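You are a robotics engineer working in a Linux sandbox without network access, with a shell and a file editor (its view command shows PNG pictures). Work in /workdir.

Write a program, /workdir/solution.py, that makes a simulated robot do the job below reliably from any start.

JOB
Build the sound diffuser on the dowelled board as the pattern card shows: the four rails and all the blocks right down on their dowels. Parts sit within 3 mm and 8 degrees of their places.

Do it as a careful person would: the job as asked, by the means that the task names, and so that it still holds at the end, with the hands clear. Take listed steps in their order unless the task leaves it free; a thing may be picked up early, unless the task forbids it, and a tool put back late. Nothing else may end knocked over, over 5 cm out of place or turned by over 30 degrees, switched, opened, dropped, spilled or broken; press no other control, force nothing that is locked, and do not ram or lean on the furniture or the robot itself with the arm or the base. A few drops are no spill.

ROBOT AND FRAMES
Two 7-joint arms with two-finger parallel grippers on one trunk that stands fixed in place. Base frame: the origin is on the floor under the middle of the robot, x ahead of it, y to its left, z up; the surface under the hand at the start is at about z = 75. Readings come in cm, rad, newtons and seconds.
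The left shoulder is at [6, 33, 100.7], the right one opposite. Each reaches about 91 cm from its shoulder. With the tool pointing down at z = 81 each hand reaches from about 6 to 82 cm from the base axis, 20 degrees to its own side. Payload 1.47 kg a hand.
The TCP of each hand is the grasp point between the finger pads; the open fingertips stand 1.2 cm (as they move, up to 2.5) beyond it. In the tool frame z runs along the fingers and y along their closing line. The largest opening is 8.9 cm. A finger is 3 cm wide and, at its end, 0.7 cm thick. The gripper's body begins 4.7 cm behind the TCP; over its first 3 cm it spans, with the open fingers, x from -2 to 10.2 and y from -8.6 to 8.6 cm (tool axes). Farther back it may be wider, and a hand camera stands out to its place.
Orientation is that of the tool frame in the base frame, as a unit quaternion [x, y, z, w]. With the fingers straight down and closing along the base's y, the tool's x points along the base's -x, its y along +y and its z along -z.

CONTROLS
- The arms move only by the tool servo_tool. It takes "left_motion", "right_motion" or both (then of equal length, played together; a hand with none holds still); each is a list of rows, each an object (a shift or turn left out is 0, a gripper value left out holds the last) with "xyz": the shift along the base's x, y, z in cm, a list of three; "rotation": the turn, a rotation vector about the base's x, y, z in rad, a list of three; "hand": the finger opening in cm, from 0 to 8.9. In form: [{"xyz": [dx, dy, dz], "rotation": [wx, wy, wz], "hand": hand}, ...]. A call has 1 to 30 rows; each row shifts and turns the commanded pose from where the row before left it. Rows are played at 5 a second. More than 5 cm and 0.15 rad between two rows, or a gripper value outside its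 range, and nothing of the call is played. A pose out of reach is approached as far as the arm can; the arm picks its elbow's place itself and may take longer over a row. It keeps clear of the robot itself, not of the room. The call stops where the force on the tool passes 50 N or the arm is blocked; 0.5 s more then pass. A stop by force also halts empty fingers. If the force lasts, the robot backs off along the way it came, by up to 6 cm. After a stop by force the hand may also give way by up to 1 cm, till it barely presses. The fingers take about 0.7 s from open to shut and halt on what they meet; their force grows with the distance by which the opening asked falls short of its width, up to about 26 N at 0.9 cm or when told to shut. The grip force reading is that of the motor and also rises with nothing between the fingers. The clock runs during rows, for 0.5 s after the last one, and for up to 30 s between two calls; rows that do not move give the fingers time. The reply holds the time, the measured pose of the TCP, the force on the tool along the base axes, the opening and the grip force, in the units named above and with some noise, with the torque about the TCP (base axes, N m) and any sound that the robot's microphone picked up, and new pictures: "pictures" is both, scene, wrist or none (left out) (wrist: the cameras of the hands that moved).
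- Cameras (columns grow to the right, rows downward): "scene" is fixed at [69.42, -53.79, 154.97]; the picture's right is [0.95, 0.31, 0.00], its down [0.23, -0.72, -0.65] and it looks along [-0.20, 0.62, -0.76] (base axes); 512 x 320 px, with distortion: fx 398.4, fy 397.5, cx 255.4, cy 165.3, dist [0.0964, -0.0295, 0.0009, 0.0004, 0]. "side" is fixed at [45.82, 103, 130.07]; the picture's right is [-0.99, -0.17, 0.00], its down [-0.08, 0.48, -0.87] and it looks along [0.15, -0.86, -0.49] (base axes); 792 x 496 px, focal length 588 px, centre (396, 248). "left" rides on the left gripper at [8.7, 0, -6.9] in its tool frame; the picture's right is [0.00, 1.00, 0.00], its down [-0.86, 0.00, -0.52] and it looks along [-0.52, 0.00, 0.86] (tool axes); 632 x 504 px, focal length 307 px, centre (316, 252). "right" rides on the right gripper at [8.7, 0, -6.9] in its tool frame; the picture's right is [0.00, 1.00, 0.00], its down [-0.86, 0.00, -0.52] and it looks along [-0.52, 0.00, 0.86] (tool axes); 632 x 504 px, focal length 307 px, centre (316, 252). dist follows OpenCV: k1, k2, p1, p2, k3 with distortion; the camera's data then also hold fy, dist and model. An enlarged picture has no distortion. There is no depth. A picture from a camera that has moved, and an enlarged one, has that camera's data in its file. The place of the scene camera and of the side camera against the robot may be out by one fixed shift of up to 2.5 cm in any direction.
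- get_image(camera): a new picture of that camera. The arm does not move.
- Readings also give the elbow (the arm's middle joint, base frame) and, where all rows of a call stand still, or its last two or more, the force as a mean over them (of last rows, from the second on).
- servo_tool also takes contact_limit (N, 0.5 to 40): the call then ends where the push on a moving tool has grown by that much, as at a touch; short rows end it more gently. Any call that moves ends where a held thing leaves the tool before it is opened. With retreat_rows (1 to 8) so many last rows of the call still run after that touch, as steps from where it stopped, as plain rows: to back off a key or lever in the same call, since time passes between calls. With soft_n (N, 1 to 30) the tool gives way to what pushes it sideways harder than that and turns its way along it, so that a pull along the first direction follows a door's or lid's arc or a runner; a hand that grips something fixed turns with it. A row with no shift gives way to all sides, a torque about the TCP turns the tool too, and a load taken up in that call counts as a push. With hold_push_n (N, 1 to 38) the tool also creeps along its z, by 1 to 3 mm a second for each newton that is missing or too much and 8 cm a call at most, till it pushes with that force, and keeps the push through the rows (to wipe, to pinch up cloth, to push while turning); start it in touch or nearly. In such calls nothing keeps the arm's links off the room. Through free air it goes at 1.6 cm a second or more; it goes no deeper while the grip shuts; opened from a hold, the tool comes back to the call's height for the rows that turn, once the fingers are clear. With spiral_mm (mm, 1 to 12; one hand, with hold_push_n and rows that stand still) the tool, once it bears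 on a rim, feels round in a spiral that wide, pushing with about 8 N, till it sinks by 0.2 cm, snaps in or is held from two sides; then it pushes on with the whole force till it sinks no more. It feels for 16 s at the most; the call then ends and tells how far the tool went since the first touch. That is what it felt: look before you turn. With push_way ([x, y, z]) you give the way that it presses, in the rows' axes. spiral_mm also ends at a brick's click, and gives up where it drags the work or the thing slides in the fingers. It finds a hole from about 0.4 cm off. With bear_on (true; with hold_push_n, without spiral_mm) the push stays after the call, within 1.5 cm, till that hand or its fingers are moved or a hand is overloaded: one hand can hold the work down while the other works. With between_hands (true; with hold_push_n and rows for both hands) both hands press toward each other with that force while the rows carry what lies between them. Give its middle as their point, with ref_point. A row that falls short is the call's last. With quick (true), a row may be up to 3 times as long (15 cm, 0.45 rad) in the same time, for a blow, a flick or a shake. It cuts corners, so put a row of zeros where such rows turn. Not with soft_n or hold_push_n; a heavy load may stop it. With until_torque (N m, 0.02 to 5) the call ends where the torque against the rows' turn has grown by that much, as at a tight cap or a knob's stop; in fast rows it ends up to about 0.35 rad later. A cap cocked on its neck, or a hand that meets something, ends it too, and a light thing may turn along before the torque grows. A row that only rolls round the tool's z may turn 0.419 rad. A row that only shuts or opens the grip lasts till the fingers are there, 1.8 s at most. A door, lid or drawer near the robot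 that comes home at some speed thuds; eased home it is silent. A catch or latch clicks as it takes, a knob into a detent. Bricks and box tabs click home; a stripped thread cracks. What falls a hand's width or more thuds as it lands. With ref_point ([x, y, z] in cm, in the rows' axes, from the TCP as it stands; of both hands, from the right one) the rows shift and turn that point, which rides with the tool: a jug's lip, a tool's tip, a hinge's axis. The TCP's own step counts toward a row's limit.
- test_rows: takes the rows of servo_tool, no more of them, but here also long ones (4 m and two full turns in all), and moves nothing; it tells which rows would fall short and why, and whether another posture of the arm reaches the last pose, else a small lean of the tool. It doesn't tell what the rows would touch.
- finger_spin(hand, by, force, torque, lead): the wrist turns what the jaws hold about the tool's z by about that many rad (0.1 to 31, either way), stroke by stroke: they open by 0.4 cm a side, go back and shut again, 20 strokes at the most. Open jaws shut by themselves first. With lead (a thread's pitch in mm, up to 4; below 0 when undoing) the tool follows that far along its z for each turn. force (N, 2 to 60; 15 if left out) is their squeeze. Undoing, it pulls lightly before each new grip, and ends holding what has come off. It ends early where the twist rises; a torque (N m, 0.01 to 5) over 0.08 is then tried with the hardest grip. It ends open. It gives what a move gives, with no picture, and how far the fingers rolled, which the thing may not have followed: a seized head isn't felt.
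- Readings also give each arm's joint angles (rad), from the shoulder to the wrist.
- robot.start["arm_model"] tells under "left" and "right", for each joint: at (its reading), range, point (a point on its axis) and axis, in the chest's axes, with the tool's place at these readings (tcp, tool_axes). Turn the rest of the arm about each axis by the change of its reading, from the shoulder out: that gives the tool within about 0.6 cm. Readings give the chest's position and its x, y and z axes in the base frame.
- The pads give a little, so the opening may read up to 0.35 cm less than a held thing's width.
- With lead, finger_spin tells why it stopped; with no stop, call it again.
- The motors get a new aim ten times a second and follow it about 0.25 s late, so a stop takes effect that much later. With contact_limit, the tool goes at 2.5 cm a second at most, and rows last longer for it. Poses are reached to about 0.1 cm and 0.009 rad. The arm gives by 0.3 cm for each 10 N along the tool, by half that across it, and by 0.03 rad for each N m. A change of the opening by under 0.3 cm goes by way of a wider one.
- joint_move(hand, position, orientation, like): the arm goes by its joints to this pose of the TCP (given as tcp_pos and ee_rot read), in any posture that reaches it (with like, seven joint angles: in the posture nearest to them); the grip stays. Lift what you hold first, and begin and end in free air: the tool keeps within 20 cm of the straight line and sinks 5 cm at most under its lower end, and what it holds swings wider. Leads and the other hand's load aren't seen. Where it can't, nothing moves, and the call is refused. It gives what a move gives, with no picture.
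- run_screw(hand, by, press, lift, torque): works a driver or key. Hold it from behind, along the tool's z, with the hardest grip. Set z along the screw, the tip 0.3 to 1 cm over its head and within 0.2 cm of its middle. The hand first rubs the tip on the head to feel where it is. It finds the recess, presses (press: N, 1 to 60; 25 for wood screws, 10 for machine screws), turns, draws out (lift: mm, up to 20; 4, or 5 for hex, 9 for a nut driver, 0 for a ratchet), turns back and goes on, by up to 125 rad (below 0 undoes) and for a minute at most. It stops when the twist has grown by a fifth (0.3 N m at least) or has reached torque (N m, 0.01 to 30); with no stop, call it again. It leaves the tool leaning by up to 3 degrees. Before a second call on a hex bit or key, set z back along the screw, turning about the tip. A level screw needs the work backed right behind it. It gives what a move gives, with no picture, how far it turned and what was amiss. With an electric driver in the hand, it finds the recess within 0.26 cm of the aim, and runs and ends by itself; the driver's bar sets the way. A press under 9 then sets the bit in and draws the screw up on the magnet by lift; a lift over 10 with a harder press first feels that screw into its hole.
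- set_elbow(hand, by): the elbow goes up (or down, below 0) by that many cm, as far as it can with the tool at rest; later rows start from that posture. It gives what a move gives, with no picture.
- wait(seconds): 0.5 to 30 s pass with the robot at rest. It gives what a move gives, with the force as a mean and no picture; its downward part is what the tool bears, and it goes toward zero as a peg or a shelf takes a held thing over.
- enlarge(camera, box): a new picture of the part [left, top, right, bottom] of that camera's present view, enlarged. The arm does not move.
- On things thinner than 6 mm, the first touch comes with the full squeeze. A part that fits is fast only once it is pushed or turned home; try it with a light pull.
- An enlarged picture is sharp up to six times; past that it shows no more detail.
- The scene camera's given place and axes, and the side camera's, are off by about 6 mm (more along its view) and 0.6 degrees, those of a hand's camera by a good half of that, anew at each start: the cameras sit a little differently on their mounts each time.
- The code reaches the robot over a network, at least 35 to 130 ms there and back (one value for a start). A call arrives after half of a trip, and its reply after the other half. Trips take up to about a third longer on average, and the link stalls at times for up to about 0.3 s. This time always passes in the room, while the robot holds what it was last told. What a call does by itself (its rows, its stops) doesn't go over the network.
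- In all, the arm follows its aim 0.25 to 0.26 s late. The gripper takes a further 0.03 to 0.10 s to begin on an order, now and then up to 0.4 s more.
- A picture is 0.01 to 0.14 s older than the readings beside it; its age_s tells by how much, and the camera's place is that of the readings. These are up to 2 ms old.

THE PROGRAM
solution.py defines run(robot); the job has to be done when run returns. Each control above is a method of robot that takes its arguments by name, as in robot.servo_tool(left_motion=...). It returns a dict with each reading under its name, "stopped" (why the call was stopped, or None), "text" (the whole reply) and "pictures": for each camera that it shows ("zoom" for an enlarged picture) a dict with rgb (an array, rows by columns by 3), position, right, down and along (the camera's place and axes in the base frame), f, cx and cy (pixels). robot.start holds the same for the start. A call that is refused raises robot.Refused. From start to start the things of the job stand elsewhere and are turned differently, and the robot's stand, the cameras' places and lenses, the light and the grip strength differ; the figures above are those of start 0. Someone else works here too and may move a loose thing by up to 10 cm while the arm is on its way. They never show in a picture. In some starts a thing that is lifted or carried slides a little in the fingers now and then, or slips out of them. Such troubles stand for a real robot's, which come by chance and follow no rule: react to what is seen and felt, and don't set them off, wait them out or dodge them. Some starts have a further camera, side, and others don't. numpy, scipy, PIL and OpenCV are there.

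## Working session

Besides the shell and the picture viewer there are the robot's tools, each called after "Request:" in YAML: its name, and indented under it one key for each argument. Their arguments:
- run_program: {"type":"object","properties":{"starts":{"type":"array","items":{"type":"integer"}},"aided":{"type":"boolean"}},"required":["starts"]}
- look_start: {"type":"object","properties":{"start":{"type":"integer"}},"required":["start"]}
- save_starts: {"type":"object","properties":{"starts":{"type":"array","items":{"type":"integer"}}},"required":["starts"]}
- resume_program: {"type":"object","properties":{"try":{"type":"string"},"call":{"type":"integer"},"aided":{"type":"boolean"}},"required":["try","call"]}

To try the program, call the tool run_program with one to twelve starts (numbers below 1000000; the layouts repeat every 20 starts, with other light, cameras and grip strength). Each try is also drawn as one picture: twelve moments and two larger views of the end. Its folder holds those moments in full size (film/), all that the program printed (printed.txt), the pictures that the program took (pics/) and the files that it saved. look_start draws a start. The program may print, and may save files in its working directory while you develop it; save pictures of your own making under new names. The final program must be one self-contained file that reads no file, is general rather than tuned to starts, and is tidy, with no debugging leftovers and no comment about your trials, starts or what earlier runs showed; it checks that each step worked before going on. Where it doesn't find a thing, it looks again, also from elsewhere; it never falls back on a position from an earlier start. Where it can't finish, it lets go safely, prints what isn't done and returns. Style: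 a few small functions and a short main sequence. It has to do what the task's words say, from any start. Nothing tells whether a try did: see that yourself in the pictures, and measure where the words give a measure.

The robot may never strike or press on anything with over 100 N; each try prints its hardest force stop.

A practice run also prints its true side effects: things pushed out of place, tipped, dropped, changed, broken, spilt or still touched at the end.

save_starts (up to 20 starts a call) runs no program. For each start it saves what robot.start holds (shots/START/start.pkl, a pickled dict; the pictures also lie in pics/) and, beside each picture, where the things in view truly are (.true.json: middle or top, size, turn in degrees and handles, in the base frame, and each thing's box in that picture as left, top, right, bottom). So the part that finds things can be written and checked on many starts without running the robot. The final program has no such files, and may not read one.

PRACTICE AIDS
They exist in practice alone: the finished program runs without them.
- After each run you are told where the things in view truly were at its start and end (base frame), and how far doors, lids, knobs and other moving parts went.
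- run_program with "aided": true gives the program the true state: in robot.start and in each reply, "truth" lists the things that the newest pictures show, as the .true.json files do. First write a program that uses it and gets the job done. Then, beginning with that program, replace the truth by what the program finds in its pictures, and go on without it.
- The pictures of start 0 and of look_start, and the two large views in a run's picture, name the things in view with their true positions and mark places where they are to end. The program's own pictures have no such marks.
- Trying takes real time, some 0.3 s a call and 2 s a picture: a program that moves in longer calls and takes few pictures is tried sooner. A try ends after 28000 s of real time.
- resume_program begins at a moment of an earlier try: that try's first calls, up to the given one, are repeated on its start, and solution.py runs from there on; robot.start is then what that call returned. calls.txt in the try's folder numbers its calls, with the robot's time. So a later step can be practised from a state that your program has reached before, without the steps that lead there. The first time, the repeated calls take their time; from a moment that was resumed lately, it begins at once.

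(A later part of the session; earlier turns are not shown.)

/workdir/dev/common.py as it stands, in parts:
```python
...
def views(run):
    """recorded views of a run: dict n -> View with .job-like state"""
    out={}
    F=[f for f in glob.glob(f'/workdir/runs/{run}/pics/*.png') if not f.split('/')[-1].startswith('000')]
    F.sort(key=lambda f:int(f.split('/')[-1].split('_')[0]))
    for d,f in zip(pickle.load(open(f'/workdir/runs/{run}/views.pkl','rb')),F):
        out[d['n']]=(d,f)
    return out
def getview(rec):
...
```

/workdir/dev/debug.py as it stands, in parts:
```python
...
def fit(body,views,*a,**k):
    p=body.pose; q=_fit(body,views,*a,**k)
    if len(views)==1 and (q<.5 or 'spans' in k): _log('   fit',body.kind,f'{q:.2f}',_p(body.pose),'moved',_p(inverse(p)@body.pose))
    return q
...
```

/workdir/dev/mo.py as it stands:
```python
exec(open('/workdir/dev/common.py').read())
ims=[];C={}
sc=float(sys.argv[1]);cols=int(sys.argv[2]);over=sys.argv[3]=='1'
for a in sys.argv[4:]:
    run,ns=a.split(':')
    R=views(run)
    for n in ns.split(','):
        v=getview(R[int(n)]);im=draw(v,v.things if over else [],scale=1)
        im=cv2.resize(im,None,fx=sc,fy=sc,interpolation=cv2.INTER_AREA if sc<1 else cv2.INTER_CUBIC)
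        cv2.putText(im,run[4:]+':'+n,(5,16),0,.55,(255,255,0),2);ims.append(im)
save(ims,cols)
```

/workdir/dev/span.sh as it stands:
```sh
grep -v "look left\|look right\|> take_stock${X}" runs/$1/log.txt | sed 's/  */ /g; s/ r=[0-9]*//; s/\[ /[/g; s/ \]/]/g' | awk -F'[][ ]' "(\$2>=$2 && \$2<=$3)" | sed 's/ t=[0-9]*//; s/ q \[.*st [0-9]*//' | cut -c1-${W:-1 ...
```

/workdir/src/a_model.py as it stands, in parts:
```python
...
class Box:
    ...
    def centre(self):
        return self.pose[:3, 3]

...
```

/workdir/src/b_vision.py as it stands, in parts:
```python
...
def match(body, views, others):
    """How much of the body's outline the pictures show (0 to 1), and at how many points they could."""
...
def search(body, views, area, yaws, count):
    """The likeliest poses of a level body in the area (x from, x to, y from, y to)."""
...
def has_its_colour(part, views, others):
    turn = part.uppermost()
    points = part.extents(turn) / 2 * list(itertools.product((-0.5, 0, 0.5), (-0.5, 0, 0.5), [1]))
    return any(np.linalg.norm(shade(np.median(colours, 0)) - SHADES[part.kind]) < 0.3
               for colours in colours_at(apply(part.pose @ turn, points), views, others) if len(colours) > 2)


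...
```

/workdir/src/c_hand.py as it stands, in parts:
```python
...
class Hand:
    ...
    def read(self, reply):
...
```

View /workdir/runs/022_start94/film/06_571s.png

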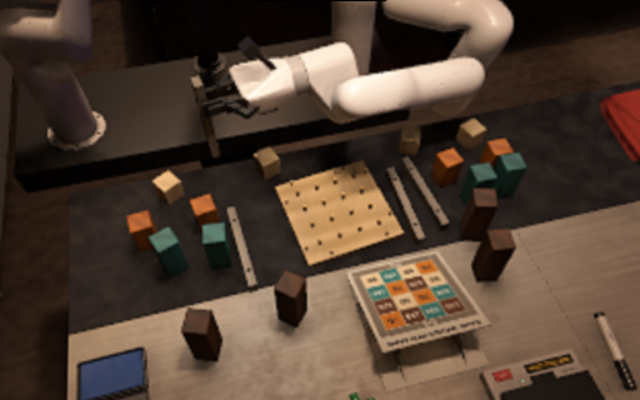

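View /workdir/pics/a.png

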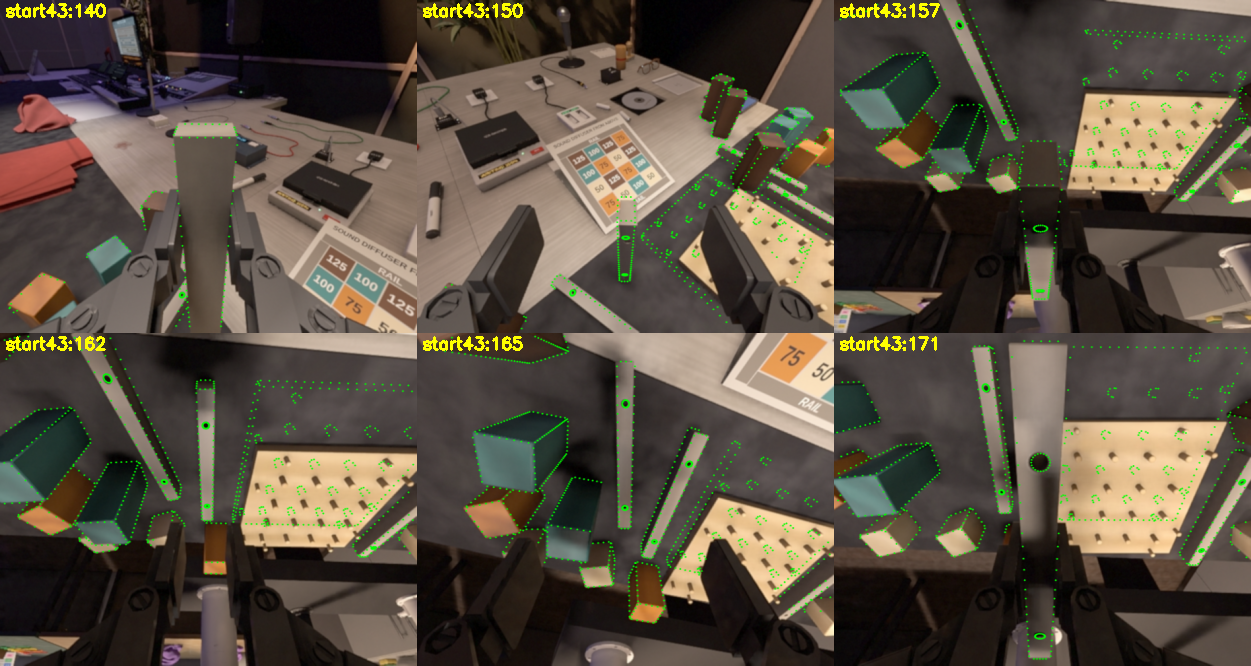

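```bash
cd /workdir && python3 - <<'EOF'
import re,glob,numpy as np
from scipy.spatial.transform import Rotation as R
np.set_printoptions(suppress=True,precision=0)
rows=[]
for f in glob.glob('/workdir/runs/0[12]*/log.txt'):
    L=open(f).read().split('\n')
    for i,l in enumerate(L):
        m=re.search(r'move ([lr]) \[(.*?)\] \[(.*?)\].* q \[(.*?)\] (-?\d+) st (\d+) (\d*)',l)
        if m and m[7]=='6':
            p=np.array(m[2].split(),float);e=np.array(m[3].split(),float)
            M=R.from_euler('ZYX',e,degrees=True).as_matrix()
            if M[2,2]<0.6 and 'take' not in l:
                rows.append((int(m[6]),f.split('/')[-2],l[:4],m[1],p,(M[:,2]*10),round(M[2,0],1),m[4],'BLOCKED'*('blocked' in L[i-1])))
rows.sort(key=lambda r:r[0])
seen=set()
for r in rows:
    k=(r[1],int(r[2][1:].split()[0])//4)
    if k in seen: continue
    seen.add(k)
    if r[0]<45: print(*r)
print(len(seen))
EOF
```

```text
18 022_start94 [208 l [29. -1. 89.] [-2. 10.  0.] -1.0 -176.    0.   53. BLOCKED
19 021_start46 [375 l [35. 38. 81.] [-6.  6.  5.] -0.9  -14.   20. -101. 
21 021_start43 [114 l [50. 47. 90.] [-10.  -0.   0.] -1.0 -175.   18.   50. 
21 017_start0 [79  l [44. 48. 89.] [-5. -8.  0.] -1.0 -117.  101.  163. 
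21 022_start63 [168 l [46. 50. 88.] [-10.   2.   3.] -1.0 -47. -29. -54. 
21 022_start94 [222 l [31. -4. 89.] [-1. 10.  0.] -1.0 -162.    4.   41. BLOCKED
23 022_start94 [214 l [35. -1. 89.] [-1. 10.  0.] -1.0 -155.   -4.   42. BLOCKED
24 022_start94 [170 l [46.  5. 93.] [-8.  7. -0.] -1.0  171.   72. -164. 
25 022_start43 [310 l [47.  8. 88.] [-10.  -0.   3.] -1.0 176.  -4. -87. 
25 022_start43 [316 l [47.  8. 91.] [-10.  -0.   3.] -1.0 -40. -24. 125. 
25 022_start72 [249 r [40. -6. 87.] [ -2. -10.   0.] -1.0   16.    1. -128. 
25 022_start94 [230 l [49. 41. 89.] [-6. -8.  0.] -1.0 -98.  66. 166. 
26 022_start72 [172 r [41. -1. 88.] [ -2. -10.   3.] -1.0 -32. -14. -68. 
27 017_start0 [90  l [44. 50. 92.] [-8.  5.  3.] -1.0 -30.  26. -72. 
28 022_start41 [61  l [49.  2. 94.] [-9.  3.  2.] -1.0  31. -74. -15. 
28 022_start63 [99  l [51. 10. 89.] [-10.  -0.  -0.] 1.0 -142.   96.  -24. 
30 022_start78 [165 l [47. -2. 90.] [-10.   3.   0.] -1.0  36. -95.  -9. 
31 021_start68 [568 l [46. -4. 83.] [-8.  3.  5.] -0.9 -134.   43.  133. 
31 022_start78 [205 l [ 33. -14.  90.] [ 0. 10.  0.] -1.0  136.   87. -157. 
32 021_start68 [589 l [42. -8. 83.] [-8.  4.  5.] -0.9 -133.   70.  118. 
32 022_start43 [333 l [42. -3. 88.] [-10.  -0.   3.] -1.0 -70.  20. 146. 
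33 019_start27 [474 l [49. 37. 86.] [-4.  8.  5.] 0.8 64. 61. 39. 
33 022_start43 [281 l [47.  9. 94.] [-0.  8.  5.] -0.8   73.   62. -129. 
34 022_start43 [323 l [47. -3. 94.] [-9. -0.  4.] -0.9 -32.   3. 100. 
35 022_start43 [141 l [61. 40. 90.] [-7. -8.  0.] -1.0 -104.   62.  163. 
35 020_start29 [385 r [41. -3. 85.] [-8.  4.  5.] 0.9 -81.  74. -35. 
36 021_start68 [579 l [52. -4. 83.] [-8.  4.  5.] -0.9 -141.   56.  109. 
36 021_start68 [584 l [49. -8. 83.] [-8.  4.  5.] -0.9 -137.   62.  111. 
36 022_start43 [151 l [57. 45. 91.] [-7.  6.  3.] -1.0 -16.  16. -81. 
36 022_start63 [158 l [52. 47. 90.] [ -1. -10.   3.] 1.0 -76.  74. -35. 
37 021_start68 [594 l [ 45. -13.  83.] [-8.  4.  5.] -0.9 -133.   69.  114. 
37 022_start43 [152 l [61. 43. 90.] [-7.  6.  3.] -1.0 -16.  10. -80. 
38 021_start68 [529 l [43. -1. 83.] [-8. -3.  5.] -0.9 -61.  47. 138. 
39 021_start68 [599 l [ 42. -17.  83.] [-8.  4.  5.] -0.9 -134.   79.  111. 
40 021_start68 [573 l [49. -1. 83.] [-8. -3.  5.] -0.9 -107.   99.  133. 
40 022_start63 [110 l [53. 11. 87.] [-0. 10.  3.] -1.0  -3.  31. -97. 
43 020_start29 [419 l [46. -6. 82.] [-8. -3.  5.] -0.9 -86.  71. 141. 
57
```

```bash
cd /workdir && X='\|STOP' bash dev/span.sh 022_start43 32 137 | grep -v "load \| move [lr]" | cut -c1-150; python3 - <<'EOF'
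exec(open('/workdir/dev/common.py').read())
R=views('022_start43')
for n in sorted(R):
    if 30<n<152:
        v=getview(R[n]);print(n,'%.2f %d'%match(v.board,[v],v.loose),end=' | ')
EOF
```

```text
[32] fit rail 0.92 [63. 9.26 76.3] [3.4 0. 0.] moved [0.02 0.02 0.] [0.2 0. 0.]
[35] > seat slot rail [-0.8 9.5] [0. 0. 0.] [180. 0. 0.] 
[36] INJECT rail 13 15
[39] !!! TROUBLE the rail part slipped out of the fingers [54.27 32.57 90.41]
[39] > recover ([54.27 32.57 90.41]) 
[39] > look_around [54.27 32.57 90.41] 
[49] cands rail ['0.97[53.7 40.7 75.8][0. 1. 0.]', '0.97[53.7 40.7 75.8][0. 1. 0.]', '0.97[53.7 40.7 75.8][0. 1. 0.]']
[49] < take_stock rail[53.7 40.7 75.8][0. 1. 0.][0, 0, 0, 0, 0]
[49] > move_aside rail@[53.69 40.74 75.8] [-176. 0. 90.] 
[49] > move_aside rail@[56.89 43.74 76.3] [6.7 0. 0.] (rail@[53.69 40.74 75.8] [-176. 0. 90.]) 
[49] > move_aside teal@[64.49 49.41 80.] [12.2 0. 0.] (rail@[53.69 40.74 75.8] [-176. 0. 90.], rail@[56.89 43.74 76.3] [6.7 0. 0.]) 
[49] > pick teal@[64.49 49.41 80.] [12.2 0. 0.] left [0. 0. 4.2] [180. 0. 0.] 
[52] fit teal 0.74 [64.55 49.52 80.] [10.8 0. 0.] moved [0.08 0.1 0.] [-1.4 0. 0.]
[55] > set_down left 
[56] place teal@[52.02 50.15 80.] [10.7 0. 0.] hand [52.02 50.15 84.2] [-169.3 -0.3 0.]
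[64] > move_aside rail@[53.71 40.83 75.8] [-175.8 0. 90.] 
[64] > move_aside rail@[56.91 43.87 76.3] [6.7 0. 0.] (rail@[53.71 40.83 75.8] [-175.8 0. 90.]) 
[64] > move_aside brown@[71.14 45.6 81.25] [-2.3 0. 0.] (rail@[53.71 40.83 75.8] [-175.8 0. 90.], rail@[56.91 43.87 76.3] [6.7 0. 0.]) 
[64] > pick brown@[71.14 45.6 81.25] [-2.3 0. 0.] left [-0.31 0. 5.41] [180. 15. 0.] 
[67] fit brown 0.90 [71.07 45.62 81.25] [-3.8 0. 0.] moved [-0.07 0.02 0.] [-1.5 0. 0.]
[70] > set_down left 
[71] place brown@[62.52 50.15 81.25] [-49. 0. 0.] hand [62.33 50.37 86.66] [131. 14.6 0.]
[79] > move_aside rail@[53.8 40.66 75.8] [-175.9 0. 90.] 
[79] > move_aside rail@[56.99 43.72 76.3] [6.7 0. 0.] (rail@[53.8 40.66 75.8] [-175.9 0. 90.]) 
[79] > move_aside brown@[62.58 50.17 81.25] [-48.4 0. 0.] (rail@[53.8 40.66 75.8] [-175.9 0. 90.], rail@[56.99 43.72 76.3] [6.7 0. 0.]) 
[79] > pick brown@[62.58 50.17 81.25] [-48.4 0. 0.] left [0. 0. 5.45] [180. 0. 0.] 
[82] fit brown 0.88 [62.53 50.25 81.25] [-48.3 0. 0.] moved [-0.1 0.01 0.] [0. 0. 0.]
[85] > set_down left 
[86] place brown@[59.52 9.65 81.25] [-48.5 0. 0.] hand [59.6 9.56 86.74] [131.5 -0.2 0.]
[94] > move_aside rail@[53.79 40.74 75.8] [-175.9 0. 90.] 
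[94] > move_aside rail@[56.97 43.77 76.3] [6.8 0. 0.] (rail@[53.79 40.74 75.8] [-175.9 0. 90.]) 
[94] > pick rail@[56.97 43.77 76.3] [6.8 0. 0.] left [7.9 0. 1.8] [180. 0. 0.] 
[97] fit rail 0.95 [56.99 43.79 76.3] [6.7 0. 0.] moved [0.01 0.01 0.] [-0.1 0. 0.]
[100] > set_down left 
[101] place rail@[46.02 8.15 76.3] [-173.6 0. 0.] hand [38.19 7.27 78.12] [6.4 -0.5 0.]
[101] INJECT rail 6 10
[104] !!! TROUBLE the rail part slipped out of the fingers [57.03 43.8 87.39]
[104] > recover ([57.03 43.8 87.39]) 
[104] > look_around [57.03 43.8 87.39] 
[115] cands rail ['0.95[58.9 46.9 76.3][0. 0. 1.]', '0.94[58.9 46.9 76.3][0. 0. 1.]', '0.92[53.7 40.7 75.8][0. 1. 0.]']
[115] < take_stock rail[53.7 40.7 75.8][0. 1. 0.][0, 0, 0, 0, 0]
[115] > move_aside rail@[53.71 40.74 75.8] [-176. 0. 90.] 
[115] > move_aside rail@[56.91 37.62 76.3] [1. 0. 0.] (rail@[53.71 40.74 75.8] [-176. 0. 90.]) 
[115] > pick rail@[56.91 37.62 76.3] [1. 0. 0.] left [7.9 0. 2.5] [180. 0. 0.] 
[118] fit rail 0.99 [56.96 37.66 76.3] [1. 0. 0.] moved [0.05 0.04 0.] [0. 0. 0.]
[121] > set_down left 
[122] place rail@[46.04 8.11 76.3] [-179. 0. 0.] hand [38.33 7.97 78.61] [1. -0.1 0.]
[130] > move_aside rail@[53.65 40.77 75.8] [-175.6 0. 90.] 
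[130] > pick rail@[53.65 40.77 75.8] [-175.6 0. 90.] left [-3.95 2. 0.] [0. 0. -90.] 
[133] fit rail 0.98 [53.67 40.77 75.8] [-175.9 0. 90.] moved [-0.03 0. -0.] [0. -0.3 0.]
[136] > set_down left 
[137] place rail@[62.54 41.11 84.4] [139.2 90. 0.] hand [61.32 39.68 88.48] [-130.8 90. 0.]
32 0.92 269 | 41 0.96 138 | 43 0.97 206 | 45 0.94 168 | 47 0.97 209 | 49 0.89 274 | 52 0.91 203 | 59 0.92 223 | 64 0.76 145 | 67 0.94 212 | 74 0.94 179 | 79 0.77 117 | 82 0.60 86 | 89 0.46 259 | 94 0.92 211 | 97 0.93 248 | 107 0.98 54 | 109 0.96 224 | 111 0.95 224 | 113 0.95 215 | 115 0.94 264 | 118 0.93 234 | 125 0.06 234 | 130 0.04 203 | 133 0.06 233 | 140 0.00 0 | 145 0.00 0 | 150 0.03 187 | 
```

```bash
cd /workdir && W=200 bash dev/span.sh 022_start43 115 131; python3 dev/mo.py 0.8 3 1 022_start43:118,125,130; X='\|STOP' bash dev/span.sh 019_start25 0 2000 | grep -B12 "board was not where" | cut -c1-150;  X='\|STOP' bash dev/span.sh 021_start41 0 2000 | grep -B8 "board was not where" | cut -c1-150
```

```text
[115] cands rail ['0.95[58.9 46.9 76.3][0. 0. 1.]', '0.94[58.9 46.9 76.3][0. 0. 1.]', '0.92[53.7 40.7 75.8][0. 1. 0.]']
[115] < take_stock rail[53.7 40.7 75.8][0. 1. 0.][0, 0, 0, 0, 0]
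[115] > move_aside rail@[53.71 40.74 75.8] [-176. 0. 90.] 
[115] > move_aside rail@[56.91 37.62 76.3] [1. 0. 0.] (rail@[53.71 40.74 75.8] [-176. 0. 90.]) 
[115] > pick rail@[56.91 37.62 76.3] [1. 0. 0.] left [7.9 0. 2.5] [180. 0. 0.] 
[117] move l [64.81 37.76 92.38] [-179. 0. 0.] err [0.1 -0.05 -0.07] [-0.23 0.11 -0.07] F [-0.6 0. -0.5] o 8.87 
[118] fit rail 0.99 [56.96 37.66 76.3] [1. 0. 0.] moved [0.05 0.04 0.] [0. 0. 0.]
[119] move l [64.86 37.8 83.3] [-179. 0. 0.] err [-0.17 -0.09 -0.21] [-0.34 0.11 0.02] F [0.3 -0.2 -0.2] o 2.46 6
[120] move l [64.86 37.8 78.8] [-179. 0. 0.] err [-0.17 -0.04 -0.17] [-0.34 0.11 0.02] F [0.1 0.4 0.3] o 2.46 6
[121] > set_down left 
[122] place rail@[46.04 8.11 76.3] [-179. 0. 0.] hand [38.33 7.97 78.61] [1. -0.1 0.]
[123] move l [64.78 37.78 95.14] [-179. 0. 0.] err [0.21 0.17 0.57] [0.23 0. -0.09] F [0.4 0.2 -0.3] o 1.59 
[124] move l [38.33 7.97 95.14] [1. -0.1 0.] err [0.04 0.03 -0.01] [0. -0.11 -0.11] F [0.1 -0.3 -0.1] o 1.59 
[125] load 0.90 in hand [7.9 -0.05 -2.47] slid [0.19 -0.05 -0.15] [-0. 0.3 0.1]
[126] move l [38.12 8.03 79.92] [0.9 -0.4 0.] err [0.25 0.1 0.13] [-0.04 0.14 0.14] F [0.5 -0.9 -0.8] o 1.59 6
[127] STOP stopped in row 10 (left hand): touch
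[127] move l [38.12 8.03 77.92] [0.9 -0.4 0.] err [-0.07 -0.08 0.69] [-0.04 0.14 0.14] F [0.3 0.3 0.3] o 1.59 4
[129] move l [38.05 7.95 92.39] [0.9 -0.4 0.] err [-0.2 0.22 -0.16] [-0.16 0.14 -0.44] F [0. -0.2 0.2] o 2.41 
[130] > move_aside rail@[53.65 40.77 75.8] [-175.6 0. 90.] 
[130] > pick rail@[53.65 40.77 75.8] [-175.6 0. 90.] left [-3.95 2. 0.] [0. 0. -90.] 
[213] seated cream 0.89 dz -0.29
[213] > pick cream@[44.58 56.96 77.5] [24.1 0. 0.] left [0. 0. 1.5] [180. 0. 0.] 
[215] move l [44.58 56.96 92.7] [-155.9 0. 0.] err [-0.02 0. -0.1] [0.16 -0.2 0.41] F [0. -0.5 0.2] o 8.84 
[216] fit cream 0.90 [44.59 56.97 77.5] [24.1 0. 0.] moved [0.01 0.01 0.] [0.1 0. 0.]
[217] move l [44.59 56.97 83.5] [-155.8 0. 0.] err [0.07 0.01 0.09] [0.16 -0.2 0.44] F [0. -0.2 -0.6] o 5.35 6
[218] move l [44.59 56.97 79.] [-155.8 0. 0.] err [0.08 0.05 0.05] [0.16 -0.2 0.44] F [0.8 -1.1 -0.2] o 5.35 6
[219] > seat slot cream [2.2 -2.2] [0. 0. 0.] [90. 0. 0.] 
[220] move l [44.63 57. 88.59] [-155.8 0. 0.] err [0.11 -0.07 0.02] [0.16 -0.2 0.33] F [-0.2 0.1 -0.3] o 4.12 
[221] move l [57.4 22.05 88.59] [-84.3 0.2 -0.] err [-0.05 -0.01 -0.1] [0.72 0.18 0.42] F [-0.9 2.8 0.3] o 4.12 
[222] fit board 0.06 [55.04 23.91 75.9] [5.1 0. 0.] moved [0. 0.04 0.] [-0.6 0. 0.]
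[222] > find_board 
[223] move l [49.05 23.87 106.] [180. 16. 0.] err [-0.03 -0.07 -0.12] [0.28 -0.21 0.5] F [0.1 -0.4 -0.7] o 4.12 
[224] !!! TROUBLE the board was not where it had been
[336] move l [38.35 59.85 83.5] [-13.8 0. 0.] err [-0.01 -0.17 0.03] [-0.04 -0.34 0.28] F [0.1 -0.9 0.4] o 5.35 6
[337] move l [38.35 59.85 79.] [-13.8 0. 0.] err [-0.02 -0.02 0.03] [-0.04 -0.34 0.28] F [0.1 -0.8 0.5] o 5.35 6
[338] > seat slot cream [2.2 -2.2] [0. 0. 0.] [-90. 0. 0.] 
[339] move l [38.34 59.84 90.56] [-13.8 0. 0.] err [0.02 0.05 0.04] [-0.04 -0.34 0.28] F [0.4 0.3 0.2] o 4.15 
[340] move l [51.98 19.77 90.56] [-99.4 -0.3 0.] err [0.03 0.2 0.03] [-0.31 -0. 0.15] F [0.1 0.1 -1.3] o 4.15 
[341] fit board 0.38 [49.69 22.26 75.9] [-9.6 0. 0.] moved [-0.51 -0.07 0.] [-0.2 0. 0.]
[341] > find_board 
[342] move l [44.2 22.24 106.] [180. 16. 0.] err [-0.02 -0. 0.05] [-0.36 0.37 0.07] F [0. 0. -1.1] o 4.15 
[343] !!! TROUBLE the board was not where it had been [50.36 22.89 75.9]
--
[533] move l [52.94 50.93 84.] [-35.1 0. 0.] err [0.04 0.04 -0.01] [-0.48 0.39 -0.06] F [-0.3 1. -1.1] o 5.36 6
[534] > seat slot teal [2.2 6.5] [0. 0. 0.] [90. 0. 0.] 
[535] move l [52.96 50.95 97.31] [-35.1 0. 0.] err [-0.06 0.1 0.06] [-0.48 0.39 -0.06] F [1.2 -0.9 0.3] o 4.1 
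[537] move l [53.03 29.13 97.31] [80.4 0. -0.] err [-0.02 -0.01 -0.07] [-0.17 -0.64 0.22] F [-0.9 0. -0.9] o 4.1 
[538] fit board 0.42 [50.3 22.85 75.9] [-9.6 0. 0.] moved [0.51 -0.15 0.] [0.1 0. 0.]
[538] > find_board 
[539] move l [53.02 29.13 99.81] [80.4 0. -0.] err [-0.1 -0.1 0.08] [-0.17 -0.64 0.22] F [0.2 -0.2 -1.] o 4.1 
[540] move l [43.82 23.09 106.] [180. 16. 0.] err [-0.04 -0.11 0.01] [0.7 -0.21 -0.02] F [0. -0.3 -0.6] o 4.1 
[541] !!! TROUBLE the board was not where it had been [50.37 22.9 75.9]
```

View /workdir/pics/a.png

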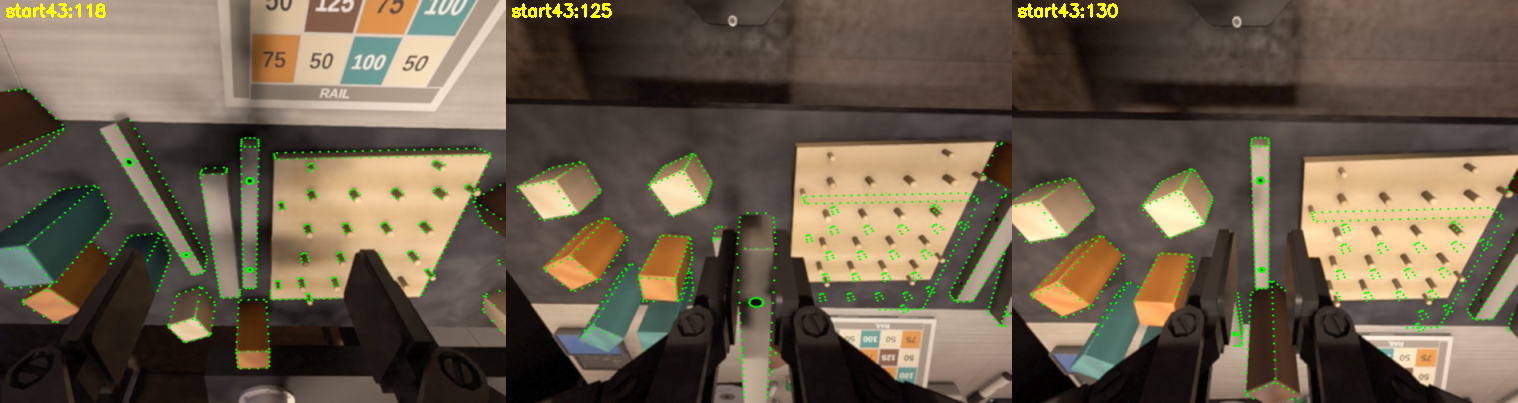

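```bash
cd /workdir && cp -r src src_022 && cat > solution.py <<'EOF'
import numpy as np
def show(tag,r): print(tag,r['left_tcp_pos'],'elbow',r['left_elbow'],np.degrees(r['left_joint angles']).round(),r.get('stopped'))
def run(robot):
    show('start',robot.wait(seconds=0.5))
    r=robot.set_elbow(hand='left',by=30);show('elbow',r);print(r['text'][:300])
    r=robot.get_image(camera='scene')
    r=robot.servo_tool(left_motion=[{'xyz':[0,0,-2]}]*5+[{'xyz':[0,0,0]}],contact_limit=6);show('down',r)
    r=robot.get_image(camera='scene')
EOF
cat > dev/boardmatch.py <<'EOF'
exec(open('/workdir/dev/common.py').read())
import re
out=[]
for run in sys.argv[1:]:
    R=views(run);L=open(f'/workdir/runs/{run}/log.txt').read().split('\n');step=None;use=[]
    for l in L:
        m=re.match(r'\[(\d+) .*?\] > (\w+)',l)
        if m and m[2] in('pick','set_down','seat','look_around','find_board','drag'): step=m[2]
        m=re.match(r'\[(\d+) .*?\]   look',l)
        if m and step in('pick','set_down'): use.append(int(m[1]))
    for n in use:
        v=getview(R[n])
        if v.load: continue
        q,c=match(v.board,[v],v.loose)
        if c>=30: out.append((round(q,2),c,run,n))
out.sort();print(len(out),out[:25])
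EOF
python3 dev/boardmatch.py $(ls runs | grep "^02[012]")
```

```text
815 [(0.03, 187, '022_start43', 150), (0.03, 277, '022_start43', 162), (0.04, 30, '021_start41', 617), (0.04, 203, '022_start43', 130), (0.06, 233, '022_start43', 133), (0.13, 200, '022_start43', 165), (0.15, 485, '021_start41', 687), (0.16, 153, '020_start36', 509), (0.17, 239, '021_start41', 531), (0.18, 46, '022_start43', 535), (0.18, 252, '021_start41', 151), (0.19, 38, '022_start94', 179), (0.19, 155, '022_start43', 561), (0.19, 260, '021_start41', 221), (0.2, 33, '021_start55', 238), (0.21, 33, '022_start94', 147), (0.21, 57, '021_start89', 482), (0.21, 238, '020_start36', 521), (0.21, 346, '021_start41', 721), (0.22, 121, '021_start55', 200), (0.22, 222, '021_start41', 85), (0.22, 236, '021_start68', 521), (0.22, 248, '021_start41', 238), (0.22, 281, '021_start41', 121), (0.22, 366, '021_start41', 315)]
```

Request:
resume_program:
  try: "022_start94"
  call: 207

```text
start 94: the program ran to its end; ended at 568 s after 5 calls; force stops 0; side effects: none; picture: runs/023_start94/film.png
truly, at the start (base frame, cm): dowelled board middle [44.6, 18.8, 76.7], turned -84.0 degrees; edge rail middle [44.8, 37.9, 76.3], turned 6.0 degrees; edge rail middle [46.8, 32.8, 76.3], turned 0.0 degrees; edge rail middle [44.6, 5.0, 76.3], turned 1.0 degrees; edge rail middle [48.2, -0.4, 76.3], turned 2.0 degrees; short diffuser block middle [32.9, 53.7, 77.5], turned 18.0 degrees; short diffuser block middle [31.1, 39.7, 77.5], turned -114.0 degrees; short diffuser block middle [31.9, -3.4, 77.5], turned -68.0 degrees; short diffuser block middle [30.7, -14.2, 77.5], turned -60.0 degrees; middle diffuser block middle [41.7, 55.2, 78.8], turned -91.0 degrees; middle diffuser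 block middle [41.7, 43.9, 78.8], turned -80.0 degrees; middle diffuser block middle [40.5, -7.7, 78.8], turned -80.0 degrees; middle diffuser block middle [41.3, -19.8, 78.8], turned -85.0 degrees; long diffuser block middle [47.8, 54.3, 80.0], turned -96.0 degrees; long diffuser block middle [48.7, 47.5, 80.0], turned -93.0 degrees; long diffuser block middle [49.3, -6.5, 80.0], turned -97.0 degrees
truly, at the end (base frame, cm): dowelled board middle [44.6, 18.8, 76.7], turned -84.0 degrees; edge rail middle [44.8, 37.9, 76.3], turned 6.0 degrees; edge rail middle [46.8, 32.8, 76.3], turned 0.0 degrees; edge rail middle [44.3, -0.2, 75.8], turned 7.0 degrees; edge rail middle [48.4, -3.0, 76.3], turned 10.0 degrees; short diffuser block middle [32.9, 53.7, 77.5], turned 18.0 degrees; short diffuser block middle [31.1, 39.7, 77.5], turned -114.0 degrees; short diffuser block middle [29.4, 7.1, 77.5], turned -68.0 degrees; short diffuser block middle [30.7, -14.2, 77.5], turned -60.0 degrees; middle diffuser block middle [41.7, 55.2, 78.8], turned -91.0 degrees; middle diffuser block middle [41.7, 43.9, 78.8], turned -80.0 degrees; middle diffuser block middle [40.5, -7.7, 78.8], turned -80.0 degrees; middle diffuser block middle [41.3, -19.8, 78.8], turned -85.0 degrees; long diffuser block middle [47.8, 54.3, 80.0], turned -96.0 degrees; long diffuser block middle [48.7, 47.5, 80.0], turned -93.0 degrees; long diffuser block middle [49.3, -6.5, 80.0], turned -96.0 degrees
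start [29.29, -1.73, 99.79] elbow [23.08, 57.32, 98.54] [ 114.  -93.  -94.  152. -175.    5.   80.] None
elbow [29.29, -1.73, 99.79] elbow [23.08, 57.32, 98.54] [ 114.  -93.  -94.  152. -175.    5.   80.] None
time: 563.4
left_tcp_pos: [29.29, -1.73, 99.79]
left_ee_rot: [0.538, -0.459, 0.539, 0.458]
left_force: [-0.4, -0.1, 1.2]
left_wrist_torque: [0.03, -0.01, -0.02]
left_opening: 0.03
left_grip_force: 22.9
left_joint angles: [1.995, -1.628, -1.644, 2.651, -3.061, 0.094, 1.396]
left_elbow: [23.08, 57.32,
down [29.34, -1.73, 90.32] elbow [20.47, 56.97, 89.66] [ 111. -107. -117.  147. -176.    1.   53.] stopped in row 6 (left hand): the arm was blocked (forearm on something outside); the commanded pose is now the measured one
```

```bash
cd /workdir && cat > dev/stilltest.py <<'EOF'
exec(open('/workdir/dev/common.py').read())
import re
from multiprocessing import Pool
def one(run):
    out=[]
    R=views(run);L=open(f'/workdir/runs/{run}/log.txt').read().split('\n');cur=None;sets=[]
    for l in L:
        if '> look_around' in l: cur=[]
        m=re.match(r'\[(\d+) .*?\]   look',l)
        if m and cur is not None:
            cur.append(int(m[1]))
            if len(cur)==5: sets.append(cur);cur=None
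    for s in sets:
        V=[getview(R[n]) for n in s];v=V[-1]
        for p in v.loose:
            o=[t for t in v.things if t is not p];t=copy.copy(p)
            c=match(t,V,o)[1]
            if c<30: continue
            q=fit(t,V,o)
            out.append((round(q,2),c,has_its_colour(t,V,o),p.kind,run,s[-1],p.centre.round(1).tolist()))
    return out
with Pool(8) as P: out=sorted(sum(P.map(one,sys.argv[1:]),[]))
print(len(out))
for o in out:
    if .4<o[0]<.66 or (o[0]>=.66 and not o[2]): print(*o)
EOF
nproc; OMP_NUM_THREADS=1 python3 dev/stilltest.py $(ls runs | grep "^02[012]") | tail -90
```

```text
2
1012
0.41 223 True teal 021_start41 471 [53.0, 51.0, 80.0]
0.42 228 True teal 021_start41 60 [55.8, -11.4, 80.0]
0.43 205 False rail 022_start78 120 [42.7, 2.1, 75.8]
0.43 427 True rail 022_start63 72 [56.8, 37.8, 76.3]
0.45 236 False rail 022_start63 88 [57.1, 38.8, 75.8]
0.46 213 True brown 021_start41 60 [68.8, 3.6, 81.2]
0.48 165 True brown 021_start41 134 [68.1, 3.2, 81.2]
0.48 268 True rail 022_start94 104 [42.7, 6.1, 75.8]
0.48 288 True rail 022_start94 119 [42.7, 6.1, 75.8]
0.49 235 True brown 021_start41 49 [63.7, 47.7, 81.2]
0.49 288 True rail 022_start94 134 [42.7, 6.1, 75.8]
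0.5 161 True orange 021_start41 49 [45.4, 51.8, 78.8]
0.51 188 True brown 021_start41 81 [68.8, 3.4, 81.2]
0.52 207 True brown 021_start41 98 [68.1, 3.2, 81.2]
0.53 133 True teal 022_start94 268 [48.5, 47.1, 80.0]
0.53 151 True orange 021_start41 98 [45.5, -3.3, 78.8]
0.53 220 True brown 021_start41 471 [63.0, 47.5, 81.2]
0.53 268 False rail 022_start94 87 [42.7, 6.1, 75.8]
0.55 80 True brown 021_start41 71 [68.8, 3.6, 81.2]
0.55 140 True cream 021_start41 134 [36.8, -0.6, 77.5]
0.55 142 True cream 021_start41 98 [37.4, -0.2, 77.5]
0.55 201 True rail 022_start78 103 [42.6, 2.1, 75.8]
0.55 233 True teal 021_start41 71 [53.7, 50.8, 80.0]
0.56 284 True rail 022_start78 67 [37.4, 1.5, 75.8]
0.57 85 True rail 022_start94 278 [48.3, -2.0, 76.3]
0.57 185 True orange 021_start41 81 [45.7, -2.9, 78.8]
0.57 202 False rail 022_start78 85 [40.0, 2.2, 75.8]
0.58 106 True rail 022_start94 246 [48.4, -2.1, 76.3]
0.59 111 True teal 021_start41 39 [55.1, -11.7, 80.0]
0.59 141 True cream 021_start41 60 [36.6, -7.9, 77.5]
0.59 159 True cream 021_start41 98 [36.5, -7.8, 77.5]
0.59 162 True cream 021_start41 60 [37.5, -0.2, 77.5]
0.59 250 True teal 021_start41 134 [57.0, -3.5, 80.0]
0.6 82 True brown 021_start41 49 [74.1, 50.7, 81.2]
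0.6 142 True brown 021_start41 134 [65.8, -11.4, 81.2]
0.6 178 True orange 021_start41 471 [45.5, 51.3, 78.8]
0.6 192 True orange 021_start41 60 [46.2, -2.9, 78.8]
0.61 128 True cream 021_start41 49 [35.0, 46.3, 77.5]
0.61 166 True orange 021_start41 71 [45.4, 51.5, 78.8]
0.62 31 True brown 021_start46 236 [55.5, 44.5, 81.2]
0.62 72 True brown 021_start41 471 [74.2, 51.2, 81.2]
0.62 117 True cream 021_start41 81 [37.4, -0.4, 77.5]
0.62 197 True brown 021_start41 98 [65.8, -11.4, 81.2]
0.63 80 True rail 022_start94 289 [44.8, 37.9, 76.3]
0.63 85 True brown 021_start41 559 [65.5, -12.0, 81.2]
0.63 160 True cream 021_start41 134 [36.0, -8.2, 77.5]
0.63 170 True orange 021_start41 134 [45.5, -3.2, 78.8]
0.63 211 True teal 021_start41 49 [53.8, 51.0, 80.0]
0.63 213 True teal 021_start41 98 [56.4, -4.2, 80.0]
0.64 89 True brown 021_start41 361 [65.8, -11.3, 81.2]
0.65 73 True rail 022_start72 129 [47.9, 47.4, 76.3]
0.65 78 True rail 021_start41 49 [51.5, 3.2, 76.3]
0.65 107 True cream 021_start41 71 [34.9, 46.3, 77.5]
0.65 151 True cream 021_start41 49 [39.1, 60.0, 77.5]
0.74 64 False orange 021_start41 71 [46.6, 62.6, 78.8]
0.79 34 False brown 022_start94 257 [66.8, -11.6, 81.2]
0.82 41 False brown 021_start68 275 [71.8, 48.0, 81.2]
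0.83 85 False brown 020_start29 373 [71.9, -16.5, 81.2]
0.88 48 False brown 022_start94 268 [66.8, -11.4, 81.2]
0.9 57 False brown 021_start43 581 [72.9, -3.1, 81.2]
0.92 73 False brown 020_start36 346 [69.1, 55.4, 81.2]
0.93 93 False brown 022_start94 268 [65.2, 42.4, 81.2]
0.94 48 False brown 022_start43 688 [79.4, -7.6, 81.2]
0.99 109 False orange 021_start55 139 [40.6, 6.8, 78.8]
```

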